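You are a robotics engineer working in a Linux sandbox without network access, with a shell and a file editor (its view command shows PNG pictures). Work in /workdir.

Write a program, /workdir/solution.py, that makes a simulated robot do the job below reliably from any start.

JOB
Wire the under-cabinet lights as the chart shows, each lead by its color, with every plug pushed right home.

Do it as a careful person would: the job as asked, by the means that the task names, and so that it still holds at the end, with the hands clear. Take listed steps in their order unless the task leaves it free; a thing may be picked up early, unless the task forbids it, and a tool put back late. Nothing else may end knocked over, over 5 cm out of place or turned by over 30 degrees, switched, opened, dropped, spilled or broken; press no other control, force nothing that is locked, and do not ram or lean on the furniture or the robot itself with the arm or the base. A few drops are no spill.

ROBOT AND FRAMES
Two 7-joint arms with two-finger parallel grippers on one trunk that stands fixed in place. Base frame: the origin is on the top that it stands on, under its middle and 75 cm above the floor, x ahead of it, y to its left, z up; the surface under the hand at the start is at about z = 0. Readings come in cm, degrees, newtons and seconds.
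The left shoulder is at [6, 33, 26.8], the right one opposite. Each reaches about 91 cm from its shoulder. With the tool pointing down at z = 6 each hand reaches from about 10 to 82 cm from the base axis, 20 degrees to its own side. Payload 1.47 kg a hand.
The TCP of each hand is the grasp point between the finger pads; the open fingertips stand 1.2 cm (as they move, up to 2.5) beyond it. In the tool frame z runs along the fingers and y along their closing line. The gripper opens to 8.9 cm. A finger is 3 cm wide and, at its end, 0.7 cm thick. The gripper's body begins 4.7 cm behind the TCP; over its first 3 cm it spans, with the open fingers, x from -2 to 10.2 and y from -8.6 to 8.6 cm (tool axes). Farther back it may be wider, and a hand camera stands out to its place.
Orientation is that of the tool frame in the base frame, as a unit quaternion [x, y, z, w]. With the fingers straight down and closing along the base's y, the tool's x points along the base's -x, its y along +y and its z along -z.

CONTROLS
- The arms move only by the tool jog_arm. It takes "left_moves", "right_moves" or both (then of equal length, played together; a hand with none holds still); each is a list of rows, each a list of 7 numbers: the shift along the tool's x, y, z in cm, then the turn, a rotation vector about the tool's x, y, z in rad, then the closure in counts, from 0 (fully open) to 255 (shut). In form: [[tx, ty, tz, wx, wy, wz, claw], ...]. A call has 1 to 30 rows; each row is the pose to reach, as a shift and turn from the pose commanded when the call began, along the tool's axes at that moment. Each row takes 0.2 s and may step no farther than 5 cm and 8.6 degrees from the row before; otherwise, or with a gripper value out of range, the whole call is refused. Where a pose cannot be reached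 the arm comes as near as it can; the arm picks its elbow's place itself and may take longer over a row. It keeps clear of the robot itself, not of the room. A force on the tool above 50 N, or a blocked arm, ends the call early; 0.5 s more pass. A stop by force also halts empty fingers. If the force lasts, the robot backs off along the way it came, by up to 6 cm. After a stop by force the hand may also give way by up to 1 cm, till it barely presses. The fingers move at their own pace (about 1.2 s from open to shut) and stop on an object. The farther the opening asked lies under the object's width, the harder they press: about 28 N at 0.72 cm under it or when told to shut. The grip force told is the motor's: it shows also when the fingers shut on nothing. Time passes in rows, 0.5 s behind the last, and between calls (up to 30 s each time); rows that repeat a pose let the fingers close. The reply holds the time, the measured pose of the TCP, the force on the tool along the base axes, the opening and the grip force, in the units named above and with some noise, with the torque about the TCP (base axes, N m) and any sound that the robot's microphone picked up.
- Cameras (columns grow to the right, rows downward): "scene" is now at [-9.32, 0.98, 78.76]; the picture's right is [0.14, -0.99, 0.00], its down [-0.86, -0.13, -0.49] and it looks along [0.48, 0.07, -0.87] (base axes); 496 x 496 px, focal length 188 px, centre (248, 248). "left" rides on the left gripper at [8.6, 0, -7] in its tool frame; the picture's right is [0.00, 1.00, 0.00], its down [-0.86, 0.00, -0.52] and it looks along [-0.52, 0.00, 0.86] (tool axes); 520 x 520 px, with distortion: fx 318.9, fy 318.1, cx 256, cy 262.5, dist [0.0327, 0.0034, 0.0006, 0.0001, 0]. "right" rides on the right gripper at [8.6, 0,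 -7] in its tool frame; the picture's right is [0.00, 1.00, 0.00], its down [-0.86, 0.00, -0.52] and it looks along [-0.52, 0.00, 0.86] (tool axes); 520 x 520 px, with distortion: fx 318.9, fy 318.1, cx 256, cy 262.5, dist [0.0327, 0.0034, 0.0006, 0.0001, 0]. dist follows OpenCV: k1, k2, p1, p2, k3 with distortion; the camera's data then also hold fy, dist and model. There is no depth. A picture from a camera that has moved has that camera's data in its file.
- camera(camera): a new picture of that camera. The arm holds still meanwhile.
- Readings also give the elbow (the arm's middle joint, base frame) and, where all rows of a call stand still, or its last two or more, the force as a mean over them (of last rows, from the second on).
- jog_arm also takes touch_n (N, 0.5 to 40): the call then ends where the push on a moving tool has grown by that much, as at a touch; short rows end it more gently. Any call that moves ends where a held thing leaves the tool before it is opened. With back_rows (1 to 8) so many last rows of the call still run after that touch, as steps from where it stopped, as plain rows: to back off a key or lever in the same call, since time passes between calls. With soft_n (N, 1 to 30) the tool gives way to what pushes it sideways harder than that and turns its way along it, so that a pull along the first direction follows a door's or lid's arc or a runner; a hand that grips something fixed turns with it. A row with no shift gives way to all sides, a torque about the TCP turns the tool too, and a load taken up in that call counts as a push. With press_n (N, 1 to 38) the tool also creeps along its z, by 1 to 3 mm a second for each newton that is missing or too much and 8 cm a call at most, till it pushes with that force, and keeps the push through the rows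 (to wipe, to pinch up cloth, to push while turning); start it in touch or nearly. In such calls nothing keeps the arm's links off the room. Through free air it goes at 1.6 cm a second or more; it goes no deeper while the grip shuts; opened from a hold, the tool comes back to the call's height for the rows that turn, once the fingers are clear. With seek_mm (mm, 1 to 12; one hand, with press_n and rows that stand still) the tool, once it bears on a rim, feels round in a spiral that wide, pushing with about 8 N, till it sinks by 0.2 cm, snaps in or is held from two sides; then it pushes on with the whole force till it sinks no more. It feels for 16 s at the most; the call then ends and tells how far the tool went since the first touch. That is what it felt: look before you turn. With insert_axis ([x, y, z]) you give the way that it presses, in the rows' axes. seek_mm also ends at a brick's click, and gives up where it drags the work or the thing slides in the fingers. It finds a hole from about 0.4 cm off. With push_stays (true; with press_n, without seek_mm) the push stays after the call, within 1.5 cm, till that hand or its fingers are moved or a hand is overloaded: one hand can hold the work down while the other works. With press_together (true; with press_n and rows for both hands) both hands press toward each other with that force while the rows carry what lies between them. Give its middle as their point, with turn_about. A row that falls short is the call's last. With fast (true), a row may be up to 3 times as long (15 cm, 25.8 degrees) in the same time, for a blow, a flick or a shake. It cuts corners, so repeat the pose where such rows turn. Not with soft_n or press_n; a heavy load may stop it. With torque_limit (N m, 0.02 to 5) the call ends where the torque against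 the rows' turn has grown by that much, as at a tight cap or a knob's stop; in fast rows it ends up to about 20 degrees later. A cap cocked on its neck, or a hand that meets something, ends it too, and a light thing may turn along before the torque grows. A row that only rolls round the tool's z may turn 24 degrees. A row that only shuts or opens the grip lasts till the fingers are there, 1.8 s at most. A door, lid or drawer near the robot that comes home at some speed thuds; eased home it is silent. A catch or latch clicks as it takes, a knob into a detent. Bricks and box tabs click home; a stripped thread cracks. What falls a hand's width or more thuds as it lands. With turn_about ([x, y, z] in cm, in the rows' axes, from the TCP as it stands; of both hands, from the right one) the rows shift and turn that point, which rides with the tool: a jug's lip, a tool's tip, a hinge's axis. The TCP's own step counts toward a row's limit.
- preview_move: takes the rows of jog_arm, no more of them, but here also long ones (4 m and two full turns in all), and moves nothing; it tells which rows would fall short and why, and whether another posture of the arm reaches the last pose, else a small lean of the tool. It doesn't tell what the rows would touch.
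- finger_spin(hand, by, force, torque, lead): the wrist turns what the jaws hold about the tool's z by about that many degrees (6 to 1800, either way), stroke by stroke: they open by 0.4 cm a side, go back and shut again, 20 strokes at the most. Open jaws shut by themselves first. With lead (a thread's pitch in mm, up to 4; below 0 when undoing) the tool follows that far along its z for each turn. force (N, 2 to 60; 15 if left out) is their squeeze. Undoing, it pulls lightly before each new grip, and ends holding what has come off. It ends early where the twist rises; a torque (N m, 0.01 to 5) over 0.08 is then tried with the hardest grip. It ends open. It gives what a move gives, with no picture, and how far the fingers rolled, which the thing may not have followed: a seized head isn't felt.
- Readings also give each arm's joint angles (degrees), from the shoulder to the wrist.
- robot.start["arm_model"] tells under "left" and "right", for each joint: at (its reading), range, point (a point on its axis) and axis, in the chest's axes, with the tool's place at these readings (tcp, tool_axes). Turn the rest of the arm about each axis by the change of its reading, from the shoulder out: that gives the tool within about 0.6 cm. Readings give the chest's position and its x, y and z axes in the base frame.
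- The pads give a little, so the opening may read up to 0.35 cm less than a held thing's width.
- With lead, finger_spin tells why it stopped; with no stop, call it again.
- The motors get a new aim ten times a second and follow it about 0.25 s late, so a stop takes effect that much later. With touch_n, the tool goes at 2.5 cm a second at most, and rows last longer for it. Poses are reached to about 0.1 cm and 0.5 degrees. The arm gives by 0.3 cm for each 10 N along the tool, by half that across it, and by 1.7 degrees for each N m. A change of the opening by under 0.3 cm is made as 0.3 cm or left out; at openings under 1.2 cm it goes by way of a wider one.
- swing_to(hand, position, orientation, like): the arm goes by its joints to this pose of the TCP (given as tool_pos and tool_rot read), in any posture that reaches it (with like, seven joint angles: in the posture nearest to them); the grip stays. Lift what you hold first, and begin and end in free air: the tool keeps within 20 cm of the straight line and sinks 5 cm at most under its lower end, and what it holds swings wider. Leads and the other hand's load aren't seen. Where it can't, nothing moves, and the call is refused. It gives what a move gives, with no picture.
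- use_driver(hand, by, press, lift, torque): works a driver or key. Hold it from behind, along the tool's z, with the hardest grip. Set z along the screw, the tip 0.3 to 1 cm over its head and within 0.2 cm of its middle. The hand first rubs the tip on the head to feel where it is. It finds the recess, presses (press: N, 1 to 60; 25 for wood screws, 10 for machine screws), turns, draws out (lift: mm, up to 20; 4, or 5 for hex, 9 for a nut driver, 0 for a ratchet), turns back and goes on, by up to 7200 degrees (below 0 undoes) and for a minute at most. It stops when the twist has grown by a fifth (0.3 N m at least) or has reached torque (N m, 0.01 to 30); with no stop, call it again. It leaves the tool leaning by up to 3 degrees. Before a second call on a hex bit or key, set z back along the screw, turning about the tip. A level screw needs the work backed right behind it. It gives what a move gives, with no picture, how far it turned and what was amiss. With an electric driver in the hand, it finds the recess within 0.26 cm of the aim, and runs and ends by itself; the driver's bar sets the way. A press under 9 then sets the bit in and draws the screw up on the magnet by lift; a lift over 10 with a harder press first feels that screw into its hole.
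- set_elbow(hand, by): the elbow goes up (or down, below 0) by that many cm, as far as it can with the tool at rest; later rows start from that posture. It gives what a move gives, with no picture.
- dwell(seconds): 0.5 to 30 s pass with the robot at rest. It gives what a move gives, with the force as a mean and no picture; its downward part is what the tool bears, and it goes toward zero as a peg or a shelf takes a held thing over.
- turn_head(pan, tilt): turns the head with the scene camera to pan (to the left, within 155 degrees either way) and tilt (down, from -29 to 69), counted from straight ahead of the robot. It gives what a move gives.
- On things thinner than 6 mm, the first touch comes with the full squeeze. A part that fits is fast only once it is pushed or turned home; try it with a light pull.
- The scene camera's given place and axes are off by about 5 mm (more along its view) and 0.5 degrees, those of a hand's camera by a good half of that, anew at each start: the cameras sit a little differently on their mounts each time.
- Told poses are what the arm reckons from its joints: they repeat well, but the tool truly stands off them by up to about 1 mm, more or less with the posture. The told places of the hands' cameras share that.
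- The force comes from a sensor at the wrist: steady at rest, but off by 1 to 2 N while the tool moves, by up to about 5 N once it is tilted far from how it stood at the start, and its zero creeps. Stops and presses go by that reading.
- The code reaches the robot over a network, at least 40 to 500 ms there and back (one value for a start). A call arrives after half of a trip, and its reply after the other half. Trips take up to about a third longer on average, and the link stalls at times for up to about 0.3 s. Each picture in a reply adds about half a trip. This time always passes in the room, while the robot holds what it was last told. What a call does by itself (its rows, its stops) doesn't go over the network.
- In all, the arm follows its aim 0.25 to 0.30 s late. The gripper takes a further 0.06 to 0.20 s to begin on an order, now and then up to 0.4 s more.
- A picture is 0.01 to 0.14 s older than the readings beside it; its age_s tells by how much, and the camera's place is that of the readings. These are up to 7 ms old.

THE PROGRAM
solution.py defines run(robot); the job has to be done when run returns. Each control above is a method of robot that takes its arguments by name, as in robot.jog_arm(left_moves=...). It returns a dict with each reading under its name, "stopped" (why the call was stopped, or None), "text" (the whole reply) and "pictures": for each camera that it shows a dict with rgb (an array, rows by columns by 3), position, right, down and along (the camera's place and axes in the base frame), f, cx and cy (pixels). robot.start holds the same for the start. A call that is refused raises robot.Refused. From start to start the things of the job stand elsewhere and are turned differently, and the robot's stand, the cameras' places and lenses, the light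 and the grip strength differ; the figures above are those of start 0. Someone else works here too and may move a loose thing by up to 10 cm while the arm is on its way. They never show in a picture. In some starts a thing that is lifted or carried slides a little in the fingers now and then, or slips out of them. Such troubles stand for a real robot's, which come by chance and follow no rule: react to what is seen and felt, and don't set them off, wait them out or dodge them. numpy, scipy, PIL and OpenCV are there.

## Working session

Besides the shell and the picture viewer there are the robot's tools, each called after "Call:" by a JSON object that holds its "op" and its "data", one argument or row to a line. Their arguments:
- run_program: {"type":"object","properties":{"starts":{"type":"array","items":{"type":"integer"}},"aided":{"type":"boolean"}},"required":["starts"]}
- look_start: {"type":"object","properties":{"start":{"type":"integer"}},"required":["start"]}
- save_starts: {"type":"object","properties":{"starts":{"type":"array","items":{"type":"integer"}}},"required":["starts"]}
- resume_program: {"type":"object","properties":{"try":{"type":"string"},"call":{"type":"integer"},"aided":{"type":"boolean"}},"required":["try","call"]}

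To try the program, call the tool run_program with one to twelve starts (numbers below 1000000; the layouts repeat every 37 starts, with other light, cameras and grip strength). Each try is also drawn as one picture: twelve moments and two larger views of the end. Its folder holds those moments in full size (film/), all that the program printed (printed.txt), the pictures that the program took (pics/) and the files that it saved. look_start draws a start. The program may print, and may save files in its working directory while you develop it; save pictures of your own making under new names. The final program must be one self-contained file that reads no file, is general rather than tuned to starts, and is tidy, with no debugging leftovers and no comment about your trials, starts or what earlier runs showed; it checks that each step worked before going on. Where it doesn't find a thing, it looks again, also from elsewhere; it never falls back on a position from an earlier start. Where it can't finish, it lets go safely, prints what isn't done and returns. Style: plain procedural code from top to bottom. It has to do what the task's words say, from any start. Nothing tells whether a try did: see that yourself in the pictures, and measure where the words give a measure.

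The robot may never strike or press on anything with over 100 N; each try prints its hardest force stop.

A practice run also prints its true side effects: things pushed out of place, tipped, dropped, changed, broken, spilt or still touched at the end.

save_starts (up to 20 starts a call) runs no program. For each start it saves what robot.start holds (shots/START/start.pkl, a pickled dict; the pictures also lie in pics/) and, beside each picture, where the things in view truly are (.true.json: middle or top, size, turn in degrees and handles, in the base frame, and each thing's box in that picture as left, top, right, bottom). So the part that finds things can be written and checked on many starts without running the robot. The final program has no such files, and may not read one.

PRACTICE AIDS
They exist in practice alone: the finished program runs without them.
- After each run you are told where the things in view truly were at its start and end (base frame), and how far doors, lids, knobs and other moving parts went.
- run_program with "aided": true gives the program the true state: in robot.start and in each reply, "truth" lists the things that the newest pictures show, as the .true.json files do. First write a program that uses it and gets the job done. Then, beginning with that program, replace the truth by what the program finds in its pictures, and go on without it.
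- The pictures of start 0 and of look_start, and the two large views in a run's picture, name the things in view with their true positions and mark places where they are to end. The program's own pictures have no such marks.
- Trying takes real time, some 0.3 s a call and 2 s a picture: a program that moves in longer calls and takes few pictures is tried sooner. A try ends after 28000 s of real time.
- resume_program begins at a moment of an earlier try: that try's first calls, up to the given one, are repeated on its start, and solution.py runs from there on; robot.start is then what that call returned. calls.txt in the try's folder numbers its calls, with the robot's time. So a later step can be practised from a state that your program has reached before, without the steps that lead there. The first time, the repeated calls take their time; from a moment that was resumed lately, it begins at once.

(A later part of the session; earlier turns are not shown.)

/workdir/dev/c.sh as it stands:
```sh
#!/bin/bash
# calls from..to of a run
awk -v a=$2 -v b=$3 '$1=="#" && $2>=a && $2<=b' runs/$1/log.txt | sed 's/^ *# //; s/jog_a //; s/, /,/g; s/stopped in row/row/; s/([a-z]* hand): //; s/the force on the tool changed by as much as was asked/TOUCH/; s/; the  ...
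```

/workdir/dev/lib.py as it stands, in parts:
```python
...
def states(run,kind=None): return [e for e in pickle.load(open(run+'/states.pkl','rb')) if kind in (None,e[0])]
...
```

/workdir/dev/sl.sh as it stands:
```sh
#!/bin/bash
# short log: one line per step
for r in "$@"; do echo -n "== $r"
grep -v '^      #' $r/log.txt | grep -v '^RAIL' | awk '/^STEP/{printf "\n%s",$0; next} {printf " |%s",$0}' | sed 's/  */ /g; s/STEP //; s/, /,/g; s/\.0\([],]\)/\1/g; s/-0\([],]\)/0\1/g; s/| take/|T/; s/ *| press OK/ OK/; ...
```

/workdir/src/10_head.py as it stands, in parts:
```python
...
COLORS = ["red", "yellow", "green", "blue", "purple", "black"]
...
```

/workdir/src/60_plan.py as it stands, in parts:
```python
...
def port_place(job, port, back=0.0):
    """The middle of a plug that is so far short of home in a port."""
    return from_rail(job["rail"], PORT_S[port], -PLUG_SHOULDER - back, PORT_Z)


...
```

Call:
{"op": "run_program", "data": {
  "starts": [27,28,29,30,32,33,34,35,36,57,60,94],
  "aided": true
}}

```text
start 27: the program ran to its end; ended at 1339 s after 463 calls; force stops 0; side effects: none; picture: runs/017_start27/film.png
truly, at the start (base frame, cm): black lead middle [17.5, 7.2, 0.2]; black plug middle [21.9, 27.8, 0.6], turned -12.0 degrees; black plug middle [13.1, -13.5, 0.6], turned 168.0 degrees; yellow lead middle [20.4, -6.4, 0.3]; yellow plug middle [16.8, 14.4, 0.7], turned 14.0 degrees; yellow plug middle [22.6, -27.3, 0.6], turned -175.0 degrees; red lead middle [28.9, 13.5, 0.4]; red plug middle [26.5, 33.9, 0.6], turned 20.0 degrees; red plug middle [26.6, -7.3, 0.6], turned 179.0 degrees; green lead middle [29.3, -0.6, 0.4]; green plug middle [25.1, 19.9, 0.6], turned 10.0 degrees; green plug middle [32.0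, -21.5, 0.6], turned -172.0 degrees; blue lead middle [31.4, 7.6, 0.2]; blue plug middle [30.2, 28.7, 0.6], turned 3.0 degrees; blue plug middle [32.5, -13.4, 0.6], turned -177.0 degrees; purple lead middle [40.6, -8.0, 0.2]
truly, at the end (base frame, cm): black lead middle [30.5, 19.4, 1.7]; black plug middle [41.2, 13.5, 4.1], turned -89.0 degrees; yellow lead middle [31.1, 26.1, 1.9]; yellow plug middle [41.2, 17.3, 4.2], turned 88.0 degrees; red lead middle [30.4, 3.2, 2.4]; red plug middle [41.1, 9.7, 4.3], turned 31.0 degrees; red plug middle [41.2, -4.4, 4.2], turned -91.0 degrees; green lead middle [31.1, -3.4, 2.3]; green plug middle [41.2, 2.5, 4.2], turned -90.0 degrees; green plug middle [41.2, -8.1, 4.2], turned -90.0 degrees; blue lead middle [30.3, -17.3, 2.0]; blue plug middle [41.2, -11.9, 4.2], turned -90.0 degrees; blue plug middle [41.2, -22.5, 4.2], turned -90.0 degrees; purple lead middle [30.8, -23.2, 1.6]; purple plug middle [41.1, -15.6, 4.1], turned -91.0 degrees; purple plug middle [41.2, -30.8, 4.2], turned -90.0 degrees
All twelve plugs are home as the chart shows.
steps 21 none 0 failed 0

start 28: the program ran to its end; ended at 1234 s after 440 calls; force stops 0; side effects: none; picture: runs/017_start28/film.png
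truly, at the start (base frame, cm): black lead middle [20.1, -3.3, 0.3]; black plug middle [22.4, 17.6, 0.6], turned -4.0 degrees; black plug middle [19.0, -24.2, 0.6], turned -170.0 degrees; yellow lead middle [22.4, -12.3, 0.2]; yellow plug middle [17.9, 7.9, 0.6], turned 1.0 degrees; yellow plug middle [27.1, -32.7, 0.6], turned -167.0 degrees; red lead middle [26.3, 4.8, 0.2]; red plug middle [25.1, 25.8, 0.6], turned 3.0 degrees; red plug middle [27.6, -16.3, 0.6], turned -177.0 degrees; green lead middle [32.7, -13.5, 0.4]; green plug middle [36.4, 7.1, 0.6], turned -20.0 degrees; green plug middle [32.1, -34.5, 0.6], turned 179.0 degrees; blue lead middle [40.3, 12.0, 0.2]; blue plug middle [41.5, 33.0, 0.6], turned -4.0 degrees; blue plug middle [38.9, -9.1, 0.6], turned 176.0 degrees; purple lead middle [34.9, -3.5, 0.2]
truly, at the end (base frame, cm): black lead middle [30.5, 14.0, 1.7]; black plug middle [41.2, 8.5, 4.2], turned -89.0 degrees; yellow lead middle [30.7, 20.7, 2.0]; yellow plug middle [41.2, 12.3, 4.3], turned -93.0 degrees; red lead middle [30.5, -2.8, 2.1]; red plug middle [41.2, -9.4, 4.2], turned -90.0 degrees; red plug middle [41.2, 4.7, 4.2], turned -90.0 degrees; green lead middle [30.7, -6.5, 1.6]; green plug middle [41.2, -13.1, 4.2], turned -90.0 degrees; green plug middle [41.2, -2.5, 4.2], turned -90.0 degrees; blue lead middle [30.4, -21.8, 1.8]; blue plug middle [41.2, -16.9, 4.2], turned -90.0 degrees; blue plug middle [41.2, -27.5, 4.2], turned -90.0 degrees; purple lead middle [30.7, -27.7, 2.0]; purple plug middle [41.1, -35.8, 4.2], turned -90.0 degrees; purple plug middle [41.2, -20.6, 4.2], turned -89.0 degrees
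All twelve plugs are home as the chart shows.
steps 19 none 0 failed 0

start 29: the program ran to its end; ended at 1195 s after 433 calls; force stops 0; side effects: none; picture: runs/017_start29/film.png
truly, at the start (base frame, cm): black lead middle [18.2, 7.0, 0.2]; black plug middle [17.4, -14.1, 0.6], turned 177.0 degrees; yellow lead middle [22.5, -5.3, 0.2]; yellow plug middle [20.3, 15.6, 0.6], turned 4.0 degrees; yellow plug middle [26.0, -26.1, 0.6], turned -170.0 degrees; red lead middle [38.5, 14.4, 0.3]; red plug middle [37.5, 35.4, 0.6], turned 5.0 degrees; red plug middle [37.6, -6.6, 0.6], turned 172.0 degrees; green lead middle [35.2, -17.8, 0.2]; green plug middle [36.1, 3.1, 0.6], turned 5.0 degrees; green plug middle [31.2, -38.4, 0.6], turned 168.0 degrees; blue lead middle [33.1, 8.0, 0.2]; blue plug middle [30.9, 29.0, 0.6], turned 6.0 degrees; blue plug middle [35.1, -13.0, 0.6], turned -174.0 degrees; purple lead middle [40.9, -11.9, 0.2]; purple plug middle [40.5, 9.2, 0.6], turned 2.0 degrees
truly, at the end (base frame, cm): black lead middle [30.3, 13.9, 1.8]; black plug middle [41.2, 8.5, 4.1], turned -90.0 degrees; yellow lead middle [30.8, 20.9, 1.9]; yellow plug middle [41.2, 12.3, 4.2], turned -90.0 degrees; red lead middle [30.5, -2.7, 1.9]; red plug middle [41.2, -9.4, 4.2], turned -90.0 degrees; red plug middle [41.2, 4.7, 4.2], turned -90.0 degrees; green lead middle [30.5, -7.8, 1.9]; green plug middle [41.2, -2.5, 4.2], turned -88.0 degrees; green plug middle [41.2, -13.1, 4.2], turned -90.0 degrees; blue lead middle [30.4, -21.6, 2.0]; blue plug middle [41.1, -27.5, 4.2], turned -90.0 degrees; blue plug middle [41.1, -16.9, 4.2], turned -89.0 degrees; purple lead middle [30.6, -27.1, 2.3]; purple plug middle [41.2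, -20.6, 4.2], turned -90.0 degrees; purple plug middle [41.2, -35.8, 4.2], turned -90.0 degrees
All twelve plugs are home as the chart shows.
steps 19 none 0 failed 0

start 30: the program ran to its end; ended at 1197 s after 470 calls; force stops 0; side effects: none; picture: runs/017_start30/film.png
truly, at the start (base frame, cm): black lead middle [18.7, -8.0, 0.2]; yellow lead middle [19.9, -9.4, 0.3]; yellow plug middle [23.4, 11.4, 0.6], turned -10.0 degrees; red lead middle [26.8, 9.4, 0.3]; red plug middle [30.6, -11.3, 0.7], turned -162.0 degrees; green lead middle [29.0, -7.9, 0.2]; green plug middle [30.8, 13.1, 0.6], turned -5.0 degrees; green plug middle [27.2, -28.9, 0.6], turned 175.0 degrees; blue lead middle [38.2, 6.2, 0.2]; blue plug middle [35.7, 27.2, 0.6], turned 7.0 degrees; blue plug middle [40.6, -14.7, 0.6], turned -173.0 degrees; purple lead middle [36.4, -15.9, 0.2]; purple plug middle [31.2, 4.1, 0.6], turned 27.0 degrees; purple plug middle [37.1, -36.9, 0.6], turned 179.0 degrees; wiring chart middle [62.0, 6.7, 13.3], turned -92.0 degrees
truly, at the end (base frame, cm): black lead middle [30.5, 13.9, 1.7]; black plug middle [41.2, 8.5, 4.2], turned -89.0 degrees; yellow lead middle [30.9, 20.3, 1.7]; yellow plug middle [41.2, 12.3, 4.2], turned -90.0 degrees; red lead middle [30.6, -2.7, 2.0]; red plug middle [41.2, 4.7, 4.2], turned -90.0 degrees; red plug middle [41.2, -9.4, 4.2], turned -90.0 degrees; green lead middle [30.7, -6.2, 1.8]; green plug middle [41.2, -13.1, 4.2], turned -90.0 degrees; green plug middle [41.2, -2.5, 4.2], turned -90.0 degrees; blue lead middle [33.6, -26.1, 1.6]; blue plug middle [41.2, -16.9, 4.2], turned -89.0 degrees; blue plug middle [41.2, -27.5, 4.2], turned -89.0 degrees; purple lead middle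 [30.7, -27.1, 2.0]; purple plug middle [41.1, -20.6, 4.3], turned -91.0 degrees; purple plug middle [41.1, -35.8, 4.2], turned -90.0 degrees
All twelve plugs are home as the chart shows.
steps 22 none 0 failed 2

start 32: the program ran to its end; ended at 1241 s after 425 calls; force stops 0; side effects: none; picture: runs/017_start32/film.png
truly, at the start (base frame, cm): black lead middle [20.0, 11.3, 0.2]; black plug middle [22.8, 32.1, 0.6], turned -8.0 degrees; black plug middle [17.2, -9.5, 0.6], turned 175.0 degrees; yellow lead middle [19.2, 2.1, 0.3]; yellow plug middle [15.4, 22.4, 0.6], turned 0.0 degrees; yellow plug middle [23.9, -18.3, 0.6], turned -170.0 degrees; red lead middle [29.5, 10.3, 0.2]; red plug middle [30.8, 31.4, 0.6], turned -4.0 degrees; red plug middle [28.2, -10.7, 0.6], turned 176.0 degrees; green lead middle [38.8, 12.1, 0.3]; green plug middle [38.5, 33.1, 0.6], turned 7.0 degrees; green plug middle [41.6, -8.4, 0.9], turned -163.0 degrees; blue lead middle [41.1, 4.6, 0.2]; blue plug middle [41.1, 25.6, 0.6], turned 0.0 degrees; blue plug middle [41.1, -16.4, 0.6], turned -178.0 degrees; purple lead middle [33.0, 2.4, 0.2]
truly, at the end (base frame, cm): black lead middle [31.6, 25.9, 1.9]; black plug middle [41.2, 18.5, 4.1], turned -90.0 degrees; yellow lead middle [31.2, 29.9, 2.6]; yellow plug middle [41.2, 22.3, 4.2], turned 91.0 degrees; red lead middle [30.6, 7.9, 1.7]; red plug middle [41.2, 14.7, 4.2], turned -90.0 degrees; red plug middle [41.2, 0.6, 4.2], turned -89.0 degrees; green lead middle [31.2, 3.8, 1.7]; green plug middle [41.2, 7.5, 4.2], turned -91.0 degrees; green plug middle [41.2, -3.1, 4.2], turned -89.0 degrees; blue lead middle [31.9, -8.0, 1.8]; blue plug middle [41.2, -6.9, 4.2], turned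 -90.0 degrees; blue plug middle [41.2, -17.5, 4.2], turned -90.0 degrees; purple lead middle [31.0, -16.8, 3.4]; purple plug middle [41.2, -10.6, 4.2], turned -90.0 degrees; purple plug middle [41.2, -25.8, 4.2], turned -90.0 degrees
All twelve plugs are home as the chart shows.
steps 19 none 1 failed 0

start 33: the program ran to its end; ended at 1231 s after 463 calls; force stops 0; side effects: none; picture: runs/017_start33/film.png
truly, at the start (base frame, cm): black lead middle [20.4, -0.5, 0.2]; black plug middle [20.5, 20.5, 0.6], turned 0.0 degrees; yellow lead middle [25.7, -15.0, 0.4]; yellow plug middle [27.6, -35.7, 0.6], turned -177.0 degrees; red lead middle [25.7, 1.8, 0.2]; red plug middle [26.6, -19.2, 0.6], turned -177.0 degrees; green lead middle [33.0, -3.6, 0.2]; green plug middle [35.2, 17.2, 0.6], turned -14.0 degrees; green plug middle [33.4, -24.6, 0.6], turned -179.0 degrees; blue lead middle [30.2, 6.4, 0.2]; blue plug middle [30.0, 27.5, 0.6], turned 2.0 degrees; blue plug middle [28.5, -14.6, 0.6], turned 173.0 degrees; purple lead middle [40.5, -9.0, 0.2]; purple plug middle [40.9, 12.1, 0.6], turned -1.0 degrees; purple plug middle [40.1, -30.1, 0.6], turned 179.0 degrees; wiring chart middle [64.9, 1.0, 13.3], turned -90.0 degrees
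truly, at the end (base frame, cm): black lead middle [30.4, 19.5, 1.9]; black plug middle [41.2, 13.5, 4.2], turned -89.0 degrees; yellow lead middle [32.7, 28.3, 2.5]; yellow plug middle [41.2, 17.3, 4.2], turned 88.0 degrees; red lead middle [30.5, 2.8, 1.9]; red plug middle [41.2, -4.4, 4.2], turned -90.0 degrees; red plug middle [41.2, 9.7, 4.2], turned -90.0 degrees; green lead middle [31.5, -0.2, 2.0]; green plug middle [41.2, 2.5, 4.2], turned -90.0 degrees; green plug middle [41.2, -8.1, 4.2], turned -91.0 degrees; blue lead middle [30.5, -16.3, 1.9]; blue plug middle [41.2, -22.5, 4.2], turned -90.0 degrees; blue plug middle [41.1, -11.9, 4.2], turned -90.0 degrees; purple lead middle [31.8, -19.7, 1.6]; purple plug middle [41.1, -15.6, 4.1], turned -88.0 degrees; purple plug middle [41.1, -30.8, 4.2], turned -88.0 degrees
All twelve plugs are home as the chart shows.
steps 21 none 0 failed 0

start 34: the program ran to its end; ended at 1086 s after 421 calls; force stops 0; side effects: none; picture: runs/017_start34/film.png
truly, at the start (base frame, cm): black lead middle [19.5, 6.8, 0.2]; black plug middle [22.7, 27.7, 0.6], turned -9.0 degrees; black plug middle [16.3, -14.0, 0.6], turned 171.0 degrees; yellow lead middle [24.6, -7.9, 0.2]; yellow plug middle [23.0, 13.1, 0.6], turned 4.0 degrees; yellow plug middle [26.2, -28.9, 0.6], turned -176.0 degrees; red lead middle [28.0, -0.3, 0.4]; red plug middle [31.4, 20.2, 0.6], turned -3.0 degrees; red plug middle [18.9, -18.8, 0.6], turned 139.0 degrees; green lead middle [28.3, -17.1, 0.3]; green plug middle [24.7, 3.6, 0.6], turned 12.0 degrees; green plug middle [29.7, -38.1, 0.6], turned 179.0 degrees; blue lead middle [41.0, 6.3, 0.2]; blue plug middle [41.2, 27.4, 0.6], turned -1.0 degrees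; blue plug middle [40.7, -14.8, 0.6], turned 179.0 degrees; purple lead middle [39.1, -4.4, 0.2]
truly, at the end (base frame, cm): black lead middle [30.4, 14.0, 1.9]; black plug middle [41.2, 8.5, 4.2], turned -90.0 degrees; yellow lead middle [30.9, 20.7, 1.6]; yellow plug middle [41.2, 12.3, 4.2], turned -90.0 degrees; red lead middle [31.9, 0.8, 1.5]; red plug middle [41.2, -9.4, 4.2], turned -91.0 degrees; red plug middle [41.2, 4.7, 4.2], turned -94.0 degrees; green lead middle [30.4, -7.8, 1.8]; green plug middle [41.2, -13.1, 4.2], turned -89.0 degrees; green plug middle [41.2, -2.5, 4.2], turned -90.0 degrees; blue lead middle [30.8, -22.9, 1.8]; blue plug middle [41.2, -16.9, 4.2], turned -90.0 degrees; blue plug middle [41.1, -27.5, 4.2], turned -90.0 degrees; purple lead middle [30.7, -27.4, 2.0]; purple plug middle [41.1, -35.8, 4.2], turned -91.0 degrees; purple plug middle [41.2, -20.6, 4.2], turned -89.0 degrees
All twelve plugs are home as the chart shows.
steps 18 none 0 failed 0

start 35: the program ran to its end; ended at 1096 s after 430 calls; force stops 0; side effects: none; picture: runs/017_start35/film.png
truly, at the start (base frame, cm): black lead middle [25.2, 23.7, 0.2]; black plug middle [29.0, 44.4, 0.6], turned -10.0 degrees; black plug middle [21.4, 2.9, 0.6], turned 170.0 degrees; yellow lead middle [24.5, -0.7, 0.3]; yellow plug middle [22.8, 20.2, 0.7], turned 9.0 degrees; yellow plug middle [24.4, -21.8, 0.6], turned 179.0 degrees; red lead middle [28.7, 10.4, 0.2]; red plug middle [28.1, 31.5, 0.6], turned 1.0 degrees; red plug middle [29.2, -10.7, 0.6], turned -179.0 degrees; green lead middle [36.5, -10.9, 0.2]; green plug middle [30.8, 9.3, 0.6], turned 14.0 degrees; green plug middle [41.6, -31.1, 0.6], turned -178.0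 degrees; blue lead middle [38.9, 21.3, 0.2]; blue plug middle [36.2, 42.2, 0.6], turned 7.0 degrees; blue plug middle [41.5, 0.3, 0.6], turned -173.0 degrees; purple lead middle [37.9, -5.9, 0.3]
truly, at the end (base frame, cm): black lead middle [32.3, 21.5, 1.7]; black plug middle [41.2, 18.5, 4.1], turned -90.0 degrees; yellow lead middle [30.9, 30.7, 3.0]; yellow plug middle [41.2, 22.3, 4.2], turned -90.0 degrees; yellow plug middle [41.2, 38.5, 4.2], turned -90.0 degrees; red lead middle [30.6, 7.7, 2.0]; red plug middle [41.2, 14.7, 4.2], turned -90.0 degrees; red plug middle [41.2, 0.6, 4.2], turned -90.0 degrees; green lead middle [30.4, 2.6, 1.8]; green plug middle [41.2, -3.1, 4.2], turned -90.0 degrees; green plug middle [41.2, 7.5, 4.2], turned -90.0 degrees; blue lead middle [30.6, -12.1, 1.7]; blue plug middle [41.2, -17.5, 4.2], turned -90.0 degrees; blue plug middle [41.2, -6.9, 4.2], turned -90.0 degrees; purple lead middle [31.7, -18.1, 2.4]; purple plug middle [41.2, -10.6, 4.2], turned -90.0 degrees
All twelve plugs are home as the chart shows.
steps 19 none 0 failed 0

start 36: the program ran to its end; ended at 1380 s after 504 calls; force stops 0; side effects: none; picture: runs/017_start36/film.png
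truly, at the start (base frame, cm): black lead middle [24.4, 12.4, 0.2]; black plug middle [26.5, 33.4, 0.6], turned -6.0 degrees; black plug middle [22.2, -8.5, 0.6], turned 174.0 degrees; yellow lead middle [19.7, -4.4, 0.2]; yellow plug middle [23.3, 16.4, 0.6], turned -10.0 degrees; red lead middle [32.5, 0.6, 0.4]; red plug middle [37.2, 21.1, 0.6], turned -15.0 degrees; red plug middle [27.0, -19.8, 0.6], turned 166.0 degrees; green lead middle [29.3, -7.3, 0.2]; green plug middle [31.2, 13.7, 0.6], turned -5.0 degrees; green plug middle [27.4, -28.2, 0.6], turned 174.0 degrees; blue lead middle [36.3, 9.6, 0.3]; blue plug middle [32.3, 30.2, 0.6], turned 1.0 degrees; blue plug middle [41.0, -10.9, 0.6], turned -168.0 degrees; purple lead middle [37.6, -8.3, 0.3]; purple plug middle [40.4, 12.2, 0.6], turned -24.0 degrees
truly, at the end (base frame, cm): black lead middle [31.6, 10.9, 1.9]; black plug middle [41.2, 8.5, 4.2], turned -89.0 degrees; yellow lead middle [30.7, 20.4, 1.9]; yellow plug middle [41.2, 12.3, 4.2], turned -91.0 degrees; red lead middle [30.8, -1.5, 1.7]; red plug middle [41.2, -9.4, 4.2], turned -90.0 degrees; red plug middle [41.2, 4.7, 4.2], turned -91.0 degrees; green lead middle [30.4, -7.2, 1.9]; green plug middle [41.2, -13.1, 4.2], turned -90.0 degrees; green plug middle [41.2, -2.5, 4.2], turned -90.0 degrees; blue lead middle [32.8, -18.6, 2.8]; blue plug middle [41.1, -16.9, 4.2], turned -88.0 degrees; blue plug middle [41.1, -27.5, 4.2], turned -91.0 degrees; purple lead middle [31.0, -28.9, 3.1]; purple plug middle [41.2, -20.6, 4.2], turned 90.0 degrees; purple plug middle [41.2, -35.8, 4.2], turned -90.0 degrees
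All twelve plugs are home as the chart shows.
steps 23 none 0 failed 1

start 57: the program ran to its end; ended at 1562 s after 570 calls; force stops 0; side effects: none; picture: runs/017_start57/film.png
truly, at the start (base frame, cm): black lead middle [51.8, 15.0, 0.2]; black plug middle [72.6, 11.5, 0.6], turned -99.0 degrees; black plug middle [31.0, 18.4, 0.6], turned 81.0 degrees; yellow lead middle [43.9, 13.1, 0.2]; yellow plug middle [64.8, 10.1, 0.6], turned -98.0 degrees; yellow plug middle [23.0, 16.0, 0.6], turned 82.0 degrees; red lead middle [63.7, 6.5, 0.2]; red plug middle [84.7, 4.9, 0.6], turned -94.0 degrees; red plug middle [42.7, 8.1, 0.6], turned 86.0 degrees; green lead middle [49.7, 4.0, 0.2]; green plug middle [70.8, 3.1, 0.6], turned -92.0 degrees; green plug middle [28.7, 4.8, 0.6], turned 88.0 degrees; blue lead middle [60.0, -5.7, 0.2]; blue plug middle [81.0, -5.6, 0.6], turned -90.0 degrees; blue plug middle [38.9, -5.7, 0.6], turned 90.0 degrees; purple lead middle [49.9, -2.1, 0.2]
truly, at the end (base frame, cm): red lead middle [52.1, 4.2, 1.9]; red plug middle [59.7, -6.1, 4.3], turned -179.0 degrees; red plug middle [45.6, -6.2, 4.2], turned -180.0 degrees; green lead middle [48.5, 4.4, 1.8]; green plug middle [52.5, -6.1, 4.2], turned 179.0 degrees; green plug middle [41.9, -6.2, 4.2], turned -180.0 degrees; blue lead middle [32.3, 4.6, 2.2]; blue plug middle [38.1, -6.1, 4.2], turned -173.0 degrees; blue plug middle [27.5, -6.1, 4.3], turned 176.0 degrees; purple lead middle [27.6, 4.3, 1.9]; purple plug middle [34.4, -6.1, 4.2], turned 180.0 degrees; purple plug middle [19.2, -6.2, 4.2], turned -180.0 degrees; wiring chart middle [58.4, -28.4, 13.3], turned 179.0 degrees
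All twelve plugs are home as the chart shows.
steps 26 none 0 failed 2

start 60: the program ran to its end; ended at 1848 s after 582 calls; force stops 0; side effects: none; picture: runs/017_start60/film.png
truly, at the start (base frame, cm): black lead middle [47.9, 18.1, 0.2]; black plug middle [68.6, 14.1, 0.6], turned -101.0 degrees; black plug middle [27.2, 22.1, 0.6], turned 79.0 degrees; yellow lead middle [41.9, 8.5, 0.2]; yellow plug middle [63.0, 9.1, 0.6], turned -88.0 degrees; yellow plug middle [20.9, 7.9, 0.6], turned 92.0 degrees; red lead middle [52.6, 11.8, 0.2]; red plug middle [73.4, 9.0, 0.6], turned -98.0 degrees; red plug middle [31.7, 14.6, 0.6], turned 82.0 degrees; green lead middle [45.3, 3.4, 0.2]; green plug middle [66.4, 3.8, 0.6], turned -89.0 degrees; green plug middle [24.2, 3.0, 0.6], turned 91.0 degrees; blue lead middle [60.5, 1.3, 0.2]; blue plug middle [81.6, 1.2, 0.6], turned -90.0 degrees; blue plug middle [39.4, 1.5, 0.6], turned 90.0 degrees; purple lead middle [39.9, -1.2, 0.2]
truly, at the end (base frame, cm): black plug middle [63.5, -6.1, 4.3], turned -179.0 degrees; red lead middle [48.4, 0.3, 1.9]; red plug middle [59.7, -6.1, 4.2], turned 178.0 degrees; red plug middle [45.6, -6.1, 4.2], turned -179.0 degrees; green lead middle [50.6, -3.3, 2.1]; green plug middle [52.5, -6.1, 4.2], turned -178.0 degrees; green plug middle [41.9, -6.1, 4.2], turned 180.0 degrees; blue lead middle [33.2, 4.7, 2.0]; blue plug middle [38.1, -6.1, 4.2], turned -180.0 degrees; blue plug middle [27.5, -6.2, 4.2], turned -180.0 degrees; purple lead middle [28.2, 3.9, 1.7]; purple plug middle [19.2, -6.2, 4.2], turned -179.0 degrees; purple plug middle [34.4, -6.1, 4.2], turned -180.0 degrees; wiring chart middle [60.0, -27.3, 13.3], turned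 -179.0 degrees
All twelve plugs are home as the chart shows.
steps 26 none 1 failed 1

start 94: the program ran to its end; ended at 1268 s after 478 calls; force stops 0; side effects: none; picture: runs/017_start94/film.png
truly, at the start (base frame, cm): black lead middle [51.8, 15.0, 0.2]; black plug middle [72.6, 11.5, 0.6], turned -99.0 degrees; black plug middle [31.0, 18.4, 0.6], turned 81.0 degrees; yellow lead middle [43.9, 13.1, 0.2]; yellow plug middle [64.8, 10.1, 0.6], turned -98.0 degrees; yellow plug middle [23.0, 16.0, 0.6], turned 82.0 degrees; red lead middle [63.7, 6.5, 0.2]; red plug middle [84.7, 4.9, 0.6], turned -94.0 degrees; red plug middle [42.7, 8.1, 0.6], turned 86.0 degrees; green lead middle [49.7, 4.0, 0.2]; green plug middle [70.8, 3.1, 0.6], turned -92.0 degrees; green plug middle [28.7, 4.8, 0.6], turned 88.0 degrees; blue lead middle [60.0, -5.7, 0.2]; blue plug middle [81.0, -5.6, 0.6], turned -90.0 degrees; blue plug middle [38.9, -5.7, 0.6], turned 90.0 degrees; purple lead middle [49.9, -2.1, 0.2]
truly, at the end (base frame, cm): red lead middle [51.9, 4.4, 2.3]; red plug middle [45.6, -6.2, 4.2], turned -180.0 degrees; green lead middle [46.6, 4.4, 1.7]; green plug middle [52.5, -6.1, 4.2], turned -180.0 degrees; green plug middle [41.9, -6.2, 4.2], turned -180.0 degrees; blue lead middle [32.6, 4.6, 2.0]; blue plug middle [38.1, -6.2, 4.2], turned 179.0 degrees; blue plug middle [27.5, -6.2, 4.2], turned -180.0 degrees; purple lead middle [27.8, 4.3, 2.0]; purple plug middle [34.4, -6.1, 4.2], turned 180.0 degrees; purple plug middle [19.2, -6.2, 4.2], turned -180.0 degrees; wiring chart middle [58.4, -28.4, 13.3], turned 179.0 degrees
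All twelve plugs are home as the chart shows.
steps 21 none 0 failed 0
```

```bash
cd /workdir && bash dev/sl.sh runs/017_start* | grep -E '==|FAILED|STOP|HEARD|GONE|MISSING|check|NONE|REFUSED' | sed 's/\[\[.*\]\]//' | grep -vE 'check \[1,3\] *$' | cut -c1-250; python - <<'E'
import json,glob
for f in sorted(glob.glob('shots/23/pics/*scene*.true.json')):
    for t in json.load(open(f)) if isinstance(json.load(open(f)),list) else json.load(open(f)).get('things',[]):
        if 'chart' in t['name']: print(t)
E
```

```text
== runs/017_start27
170 p43 blue side r [32,-13] -86 -> 10 L[25,10] |T 2.64 OK | @ [1,2] -17 | MISSING 48
428 p99 check [1,3]  | seated 1 | shove 0.52 | seated 3 1.25 | shove 0.25
== runs/017_start28
179 p46 green side l [36,8] 79 -> 7 L[30,21] |T 2.66 OK | @ [3,0] -24 | MISSING 51
203 p51 green side r [33,20] 84 -> 5 |T 2.64 OK | MISSING 56
405 p96 check [1,3]  | seated 1 | shove 0.07 | seated 3 1.25 | shove 0.05
== runs/017_start29
224 p55 blue side r [33,7] 72 -> 8 |T 2.66 |H [0.1,-0.3] -12 true [0.1,-0.3] -16 | shove 0.34 OK | MISSING 60
246 p60 black cord r [18,-9] 87 -> [19,-4] |T 2.59 0.32 | MISSING 63
262 p63 black side l [20,-9] -96 -> 1 L[18,-9] |T 2.68 OK | @ [4,-7] 29 | MISSING 68
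286 p68 black side l [22,-14] -100 -> 3 |T 2.98 | down [18,-9] | MISSING 71
302 p71 black side l [19,-9] -95 -> [27,9] |T 2.67 | MISSING 74
318 p74 black side l [27,9] -64 -> 3 |T 2.59 | shove 0.62 OK | MISSING 79
398 p93 check [1,3]  | seated 1 | shove 0.11 | seated 3 1.2 | shove 0.08
== runs/017_start30
31 p14 blue side l [36,27] 97 -> 8 L[32,18] |T 2.62 OK | @ [2,0] -15 | MISSING 19
87 p25 blue side r [32,-18] 29 -> 10 |T 3.65 0.24 FAILED
312 p74 yellow side l [23,-4] -104 -> 2 |T 2.95 2.44 FAILED
435 p102 check [1,3]  | seated 1 | shove 0.09 | seated 3 1.24 | shove 0.08
== runs/017_start32
196 p48 purple side r [25,19] 74 -> 11 |T 2.67 OK | MISSING 53
218 p53 red side r [31,31] 90 -> 4 L[30,-20] |T 2.6 OK | @ [0,0] 18 | MISSING 58
242 p58 red side l [30,-19] -90 -> 6 | closer NONE | MISSING 61
249 p61 red cord r [30,-14] 93 -> [32,9] |T 2.55 0.25 | MISSING 64
265 p64 red side l [33,6] -39 -> 6 |T 2.64 |H [0,-0.1] -4 true [0,-0.1] -4 OK | MISSING 69
390 p93 check [1,3]  | seated 1 | shove 0.13 | seated 3 1.23 | shove 0.26
== runs/017_start33
47 p17 purple side r [34,-41] -29 -> 11 L[26,2] |T 2.6 OK | @ [0,3] -27 | MISSING 22
428 p99 check [1,3]  | seated 1 | shove 0.08 | seated 3 1.24 | shove 0.06
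== runs/017_start34
378 p90 check [0,1,3]  | seated 0 | shove 0.07 | seated 1 1.19 | shove 0.07 | seated 3 1.19 | shove 0.11
420 p96 check [0,1,3] 
== runs/017_start35
194 p48 green side l [38,30] 73 -> 5 |T 2.61 OK | MISSING 53
322 p76 yellow side l [24,-20] -90 -> 2 L[20,-7] |T 2.97 | down [25,-26] | HEARD thud 331 | STOP 331 (left hand): the held thing left the tool; 
395 p93 check [1,3]  | seated 1 | shove 0.12 | seated 3 1.21 | shove 0.15
== runs/017_start36
182 p44 blue side r [19,8] 110 -> 10 |T 3.0 1.19 | down [27,4] | STOP 190 (right hand): the held thing left the tool;
324 p75 black side r [27,33] 85 -> 1 L[23,-12] |T 2.67 | shove 0.02 | press FAILED [-23.43,-2.08,6.43] 1.19 OK | @ [-1,2] 47
469 p107 check [1,3]  | seated 1 1.19 | shove 0.12 | seated 3 | shove 0.11
== runs/017_start57
46 p16 purple side l [30,-1] 177 -> 11 L[43,21] |T 2.7 OK | @ [0,1] -46 | MISSING 21
215 p52 red side r [48,3] 150 -> 4 L[37,22] |T 2.56 | lay_out FAILED | down [59,3]
258 p60 red seated l [46,-5] -90 -> 6 L[70,21] | seated 6 | HEARD pop 264 |H [0.4,-0.2] 0 true [0.3,-0.2] -3 OK | @ [3,0] -10
437 p94 black side r [32,18] 169 -> 3 L[37,18] |T 2.63 | lay_out FAILED | down [36,19]
535 p114 check [1,3]  | seated 1 | shove 0.04 | seated 3 1.23 | shove 0.05
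== runs/017_start60
116 p31 green seated l [42,-5] -90 -> 7 L[66,21] | seated 7 | HEARD pop 122 OK | @ [8,-7] -32
139 p35 green seated l [42,-5] -90 -> 7 L[66,21] | seated 7 | HEARD pop 145 OK | @ [9,-10] -46
162 p39 green seated r [42,-5] -90 -> 7 L[14,17] | seated 7 | HEARD pop 168 OK | @ [-6,-12] 42
185 p43 green seated l [42,-5] -90 -> 7 L[66,21] | seated 7 | HEARD pop 191 |H [0.3,-0.1] 0 true [0.3,0] -3 OK | @ [9,-10] -44
208 p47 green seated r [42,-5] -90 -> 7 L[14,17] | seated 7 | HEARD pop 214 OK | @ [-5,-5] 30
271 p59 blue side l [49,21] 9 -> 8 |T 2.59 OK | MISSING 64
293 p64 green side r [41,7] -162 -> 5 |T 2.98 | press FAILED [-1.54,-1.18,7.27] 0.0 | down [45,3] | MISSING 69
316 p69 yellow side l [62,9] 0 -> 2 L[43,21] |T 3.02 1.15 | down [63,4] | MISSING 72
332 p72 yellow side r [63,4] 4 -> 0 L[49,5] |T 2.63 OK | @ [-2,-4] 29 | MISSING 77
356 p77 yellow side l [48,1] -169 -> 2 |T 2.62 OK | MISSING 82
377 p82 black side l [68,14] -12 -> 3 L[38,19] |T 2.59 OK | @ [-6,-4] 31 | MISSING 87
401 p87 black side r [33,15] 167 -> 1 | closer NONE | MISSING 90
410 p90 black cord l [52,9] 334 -> [65,0] |T 2.73 0.29 | MISSING 93
426 p93 black side r [48,11] 131 -> 1 |T 2.91 | down [47,17] | MISSING 96
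442 p96 black side r [47,17] 124 -> 1 |T 2.72 | shove 0.8 OK | MISSING 101
539 p118 check [1,3,5]  | seated 1 | shove 0.08 | seated 3 1.22 | shove 0.07 | seated 5 1.22 | shove 0.75
== runs/017_start94
70 p21 purple side r [39,19] -17 -> 9 |T 2.98 1.19 | down [44,21] | STOP 78 (right hand): the held thing left the tool;
166 p42 blue side r [33,11] 151 -> 10 L[63,0] |T 2.97 1.19 | down [29,3] | MISSING 45
182 p45 blue side l [29,3] 156 -> 10 L[52,21] |T 2.6 |H [0.1,-0.4] -20 true [0.2,-0.4] -17 OK | @ [5,-3] -26 | MISSING 50
207 p50 blue side l [56,17] 22 -> 8 |T 2.63 | shove 0.92 OK | MISSING 55
229 p55 yellow side l [25,14] -173 -> 2 L[43,21] |T 2.62 OK | @ [1,0] 48 | MISSING 60
253 p60 yellow side r [45,20] -180 -> 0 |T 2.68 1.19 OK | MISSING 65
292 p68 red side l [61,7] -15 -> 6 L[70,21] |T 2.62 OK | MISSING 77
322 p77 red seated l [46,-5] -90 -> 6 L[68,22] | seated 6 | HEARD pop 328 OK | @ [0,0] 31
444 p103 check [1,3]  | seated 1 | shove 0.05 | seated 3 1.22 | shove 0.07
```

```bash
cd /workdir && bash dev/sl.sh runs/017_start60 | head -14 | cut -c1-200; cat dev/pp.py dev/lib.py; ls shots/23 shots/23/pics | head -20; python dev/pp.py 3 017_start60:30,31,34,35,38,39
```

```text
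== runs/017_start60
29 p13 purple side l [60,-1] 0 -> 11 L[42,22] |T 2.61 OK | @ [-2,0] -44
54 p18 purple side r [39,22] 7 -> 9 |T 2.94 | down [24,16]
70 p21 purple side r [24,16] -31 -> 9 |T 2.58 | shove 0.79 OK
92 p26 green side l [25,3] -179 -> 7 L[66,21] |T 2.62 OK | @ [8,-5] -37
116 p31 green seated l [42,-5] -90 -> 7 L[66,21] | seated 7 | HEARD pop 122 OK | @ [8,-7] -32
139 p35 green seated l [42,-5] -90 -> 7 L[66,21] | seated 7 | HEARD pop 145 OK | @ [9,-10] -46
162 p39 green seated r [42,-5] -90 -> 7 L[14,17] | seated 7 | HEARD pop 168 OK | @ [-6,-12] 42
185 p43 green seated l [42,-5] -90 -> 7 L[66,21] | seated 7 | HEARD pop 191 |H [0.3,-0.1] 0 true [0.3,0] -3 OK | @ [9,-10] -44
208 p47 green seated r [42,-5] -90 -> 7 L[14,17] | seated 7 | HEARD pop 214 OK | @ [-5,-5] 30
231 p51 green cord l [16,10] 354 -> [28,18] |T 2.62 0.19 
247 p54 blue side l [40,1] -180 -> 10 L[52,21] |T 2.58 OK | @ [-2,1] -39
271 p59 blue side l [49,21] 9 -> 8 |T 2.59 OK | MISSING 64
293 p64 green side r [41,7] -162 -> 5 |T 2.98 | press FAILED [-1.54,-1.18,7.27] 0.0 | down [45,3] | MISSING 69
exec(open('dev/lib.py').read())
ims=[]
for a in sys.argv[2:]:
    run,ids=a.split(':'); run=glob.glob('runs/'+run)[0]
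    for i in ids.split(','):
        im=load_pic(run,int(i))['rgb']; im=np.clip(im*(170/np.percentile(im,75)),0,255).astype(np.uint8)[::-1,::-1].copy(); cv2.putText(im,run[5:]+':'+i,(5,20),0,.6,(255,0,0),2); ims.append(im)
n=int(sys.argv[1])
while len(ims)%n: ims.append(ims[0]*0)
cv2.imwrite('dev/m1.png',np.vstack([np.hstack(ims[i:i+n]) for i in range(0,len(ims),n)])[...,::-1])
import glob,pickle,sys,time
exec(''.join(open(f).read() for f in sorted(glob.glob('/workdir/src/*.py'))))
np.set_printoptions(precision=3,suppress=True,linewidth=170)
import json
import re,functools
@functools.cache
def tool_log(run): return pickle.load(open(run+'/tools.pkl','rb'))
def states(run,kind=None): return [e for e in pickle.load(open(run+'/states.pkl','rb')) if kind in (None,e[0])]
def load_pic(run,i,mount=None):
    fs=[f for f in sorted(glob.glob(run+'/pics/*.png'),key=lambda f:int(f.split('/')[-1].split('_')[0])) if not f.split('/')[-1].startswith('000')]
    f=fs[i-1]; d=json.load(open(f[:-4]+'.json')); hand='left' if 'left' in f else 'right'
    p={k:(np.array(v,float) if isinstance(v,list) else v) for k,v in d.items()}; p['rgb']=cv2.imread(f)[...,::-1].copy(); p['file']=f; p['hand']=hand
    p['tool']=(np.array(tool_log(run)[i][0]),Rotation.from_quat(tool_log(run)[i][1]).as_matrix()); p['fingers']=.16
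    if mount: p=in_base_frame(p,np.r_[mount[hand],0,0,0][:9])
    return p
def mosaic(job,P,cell=.15,S=(-48,48),T=(-36,3)):
    pts=from_rail(job['rail'],*np.meshgrid(np.arange(*S,cell),np.arange(T[1],T[0],-cell)),.6); im=np.zeros(pts.shape[:2]+(3,),np.uint8); near=np.full(pts.shape[:2],1e9)
    for p in P:
        v=sample(p,p['rgb'],pts).astype(float); d=span(pts-p['position']); ok=(v.sum(2)>0)&(d<near); w=np.median(v[v.sum(2)>0],0)
        im[ok]=np.clip(v/w*175,0,255)[ok]; near[ok]=d[ok]
    def px(q):
        s,t,_=to_rail(job['rail'],q); return int((s-S[0])/cell),int((T[1]-t)/cell)
    return im,px
shots/23:
pics
start.pkl

shots/23/pics:
000_left.json
000_left.png
000_left.true.json
000_right.json
000_right.png
000_right.true.json
000_scene.json
000_scene.png
000_scene.true.json
```

View /workdir/dev/m1.png

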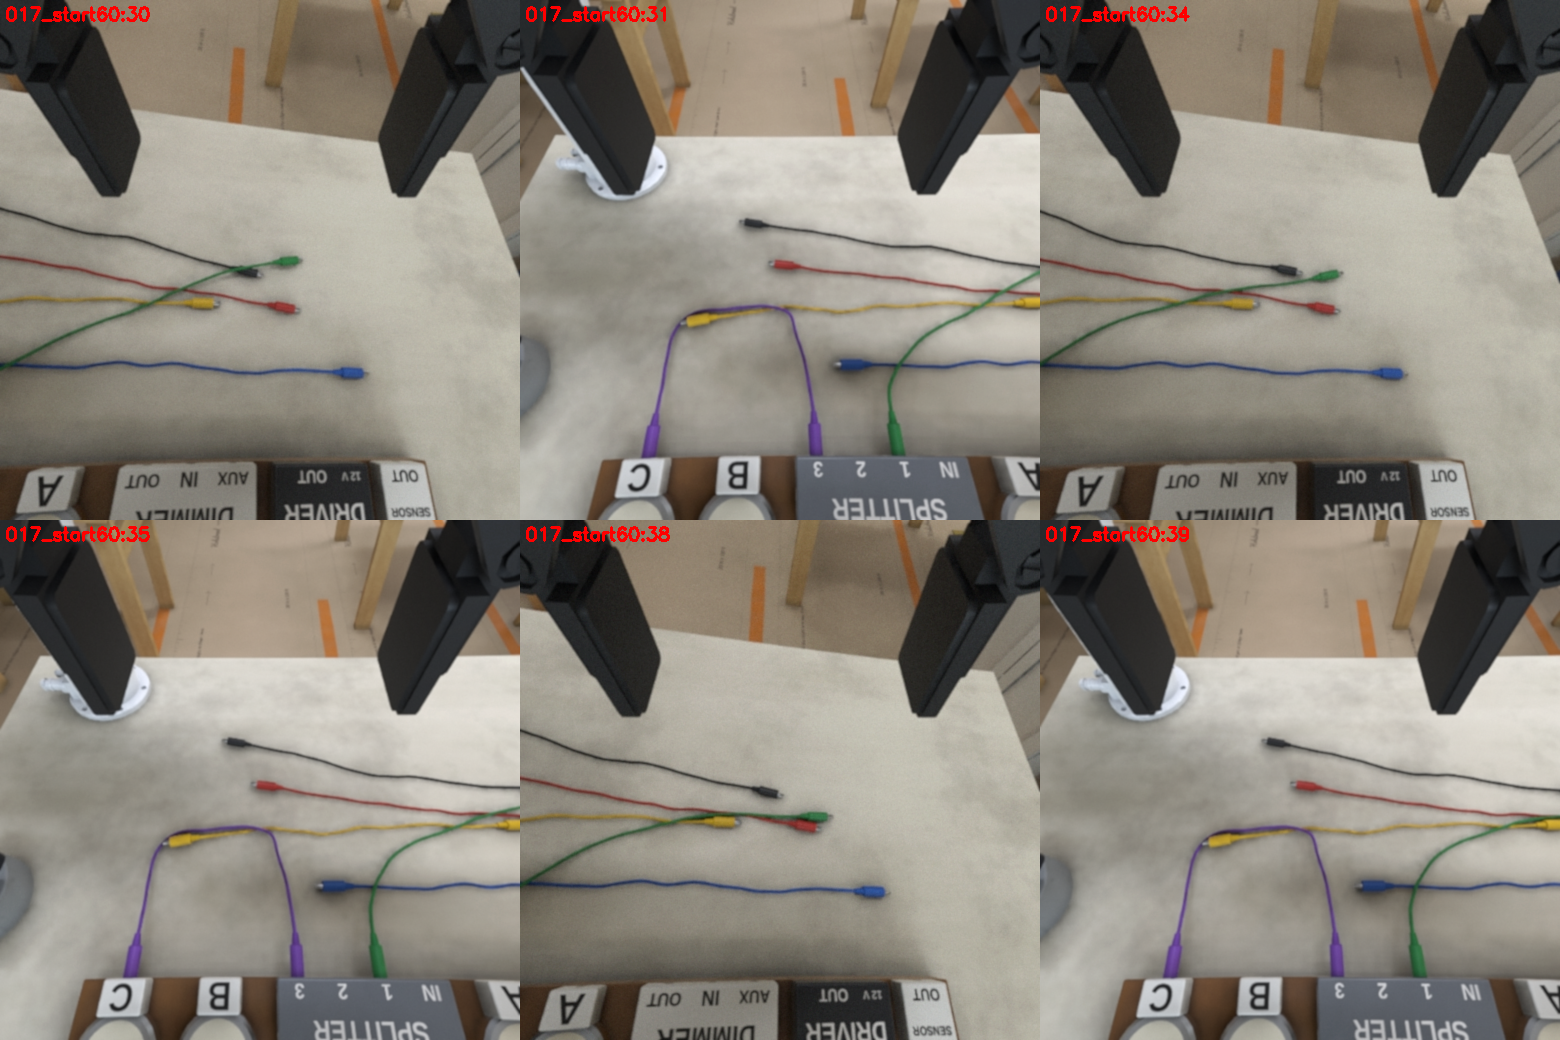

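```bash
cd /workdir && python - <<'E'
exec(open('dev/lib.py').read())
for run in ['runs/017_start27','runs/016_start10','runs/017_start32']:
    print(run)
    for e in states(run)[-9:]:
        if e[0]=='survey': print(' ',e[1],[(t['name'][:3],t['centre'][:2]) for t in e[4] if t['name']=='black plug'], len(e[4]))
        if e[0]=='proud': print('  proud',e[1])
d=json.load(open('shots/23/pics/000_scene.true.json')); print(type(d)); print([t for t in (d if isinstance(d,list) else list(d.values())[0]) if 'chart' in str(t)][:1])
E
bash dev/c.sh 017_start27 428 445; bash dev/sl.sh runs/017_start27 | tail -6 | cut -c1-200
```

```text
runs/017_start27
  90 [('bla', [41.2, 24.5]), ('bla', [22.9, -8.0])] 16
  95 [('bla', [41.2, 24.5]), ('bla', [41.2, 13.5])] 16
  proud 99
  101 [('bla', [41.2, 24.5]), ('bla', [41.2, 13.5])] 16
  proud 105
runs/016_start10
  72 [('bla', [17.8, -6.2]), ('bla', [41.2, 19.5])] 16
  77 [('bla', [41.2, 8.5]), ('bla', [41.2, 19.5])] 16
  proud 81
  83 [('bla', [41.2, 8.5]), ('bla', [41.1, 19.5])] 16
  proud 87
runs/017_start32
  84 [('bla', [41.2, 29.5]), ('bla', [41.2, 18.5])] 16
  89 [('bla', [41.2, 29.5]), ('bla', [41.2, 18.5])] 16
  proud 93
  95 [('bla', [41.2, 29.5]), ('bla', [41.2, 18.5])] 16
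  proud 99
<class 'dict'>
428 picture 99 right
429 1265.3 r [33.13,-22.92,32.03] F [-0.4,0.2,-0.1] w 8.87   
430 1268.2 r [32.79,-59.91,32.07] F [0.0,0.5,0.2] w 8.87   
431 1271.7 l [40.25,24.43,13.02] F [-0.2,0.2,0.1] w 2.35   
432 1272.8 l [40.25,24.58,13.04] F [-0.2,-0.1,0.1] w 2.35   
433 1276.5 l [40.09,24.54,6.21] F [-0.2,0.0,0.2] w 2.35 {'touch_n': 5}  
434 1278.6 l [40.07,24.51,6.22] F [-0.2,-0.7,0.3] w 1.25   
435 1283.4 l [40.59,24.48,5.87] F [0.1,-0.2,0.1] w 1.19 {'touch_n': 22} row 20 TOUCH 
436 1285.3 l [40.59,24.48,5.86] F [-0.2,-0.1,0.2] w 2.35   
437 1286.6 l [40.5,24.42,13.02] F [0.1,-0.1,0.0] w 2.35   
438 1287.8 r [32.89,-59.89,32.03] F [0.3,0.1,0.1] w 8.87   
439 1290.0 l [40.18,13.53,12.97] F [-0.2,0.3,-0.1] w 2.35   
440 1292.0 l [40.16,13.43,13.1] F [0.0,0.2,0.0] w 2.35   
441 1295.6 l [40.09,13.48,6.12] F [-0.2,0.0,0.2] w 2.35 {'touch_n': 5}  
442 1297.8 l [40.1,13.48,6.15] F [-0.2,-0.1,0.2] w 1.25   
443 1301.7 l [40.35,13.47,5.89] F [2.0,-1.0,0.2] w 1.19 {'touch_n': 22} row 15 TOUCH 
444 1303.6 l [40.29,13.46,6.15] F [-0.2,-0.1,0.1] w 2.41   
445 1304.9 l [40.3,13.44,13.11] F [0.1,0.1,0.3] w 2.41   
332 p77 yellow side l [26,15] -79 -> 2 |T 2.61 OK
353 p82 black cord r [21,22] 441 -> [22,11] |T 2.68 0.23 
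369 p85 black side r [24,16] 77 -> 1 L[20,-5] |T 2.61 OK | @ [3,-3] 32
394 p90 black side l [23,-7] -94 -> 3 |T 2.64 OK
428 p99 check [1,3] [[11,11],[12,10,11],[6,5,5,1],[6,7,6]] | seated 1 | shove 0.52 | seated 3 1.25 | shove 0.25
462 p105 check [1,3] [[8,10],[7,6,6],[7,6,6,1],[5,5,2]]Traceback (most recent call last):
  File "<stdin>", line 7, in <module>
TypeError: 'float' object is not iterable
```

```bash
cd /workdir && cat > dev/final.py <<'E'
exec(open('dev/lib.py').read())
for run in sys.argv[1:]:
    S=states(run,'survey'); job=S[-1][2]; T=[t for t in S[-1][4] if t['name'].endswith('plug')]
    out=[]
    for port in range(12):
        c=[t for t in T if t['name']==COLORS[job['wiring'][port]]+' plug' and np.linalg.norm(t['centre']-port_place(job,port))<1.2]
        if not c: out.append('  ?'); continue
        p=np.array(c[0]['centre']); front=abs(job['rail']['yaw'])<20
        out.append('%3d'%round(10*((41.15-p[0]) if front else (p[1]+6.15))+.5))
    print(run[5:].ljust(14),''.join(out), job['wiring']==[1,5,1,5,0,2,0,2,3,4,3,4])
E
python dev/final.py runs/015_* runs/016_* runs/017_*; python -c "
import json; d=json.load(open('shots/23/pics/000_scene.true.json')); print([ (k,[t for t in v if 'chart' in str(t)]) for k,v in d.items() if isinstance(v,list)])"
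```

```text
015_start1       0  0  0  0  0  0  0  0  0  ?  1  ? True
015_start2       0  0  0  0  0  0  0  0  0  ?  0  ? True
015_start20      1  1  1  1  1  0  0  0  1  ?  0  ? True
015_start23      1  1  1  1  1  1  1  0  1  ?  1  ? True
015_start4       0  0  0  0  0  0  0  0  1  ?  1  ? True
015_start5       0  0  0  0  0  0  0  0  0  ?  0  ? True
015_start6       0  0  0  0  0  0  0  0  1  ?  1  ? True
015_start7       0  0  0  0  0  0  0  0  0  ?  0  ? True
016_start10      0  1  0  0  0  0  0  0  0  ?  0  ? True
016_start11      0  1  0  0  0  0  0  1  0  ?  0  ? True
016_start12      0  0  0  0  0  0  0  1  0  ?  1  ? True
016_start14      0  0  0  0  0  0  0  0  0  ?  0  ? True
016_start15      0  0  0  0  0  0  0  1  0  ?  1  ? True
016_start17      0  0  0  0  0  0  0  0  0  ?  0  ? True
016_start18      0  0  0  0  1  0  0  1  0  ?  0  ? True
016_start19      0  0  0  0  0  0  0  0  1  ?  0  ? True
016_start21      0  0  1  0  0  0  0  0  0  ?  0  ? True
016_start22      0  0  0  0  0  0  0  0  0  ?  0  ? True
016_start24      0  0  0  0  0  1  1  1  1  ?  0  ? True
016_start26      0  0  0  0  1  0  0  1  0  ?  0  ? True
017_start27      0  0  0  0  1  0  0  0  0  ?  0  ? True
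017_start28      0  0  0  0  0  0  0  0  0  ?  0  ? True
017_start29      0  0  0  0  0  0  0  0  1  ?  1  ? True
017_start30      0  0  0  0  0  0  0  0  0  ?  0  ? True
017_start32      0  0  0  0  0  0  0  0  0  ?  0  ? True
017_start33      0  0  0  0  0  0  0  0  1  ?  0  ? True
017_start34      0  0  0  0  0  0  0  0  0  ?  1  ? True
017_start35      0  1  0  0  0  0  0  0  0  ?  0  ? True
017_start36      0  0  0  0  0  0  0  0  1  ?  1  ? True
017_start57      1  1  1  1  1  1  0  0  1  ?  1  ? True
017_start60      1  1  1  1  1  1  1  1  1  ?  0  ? True
017_start94      1  1  1  1  1  1  0  0  0  ?  0  ? True
[('things', [])]
```

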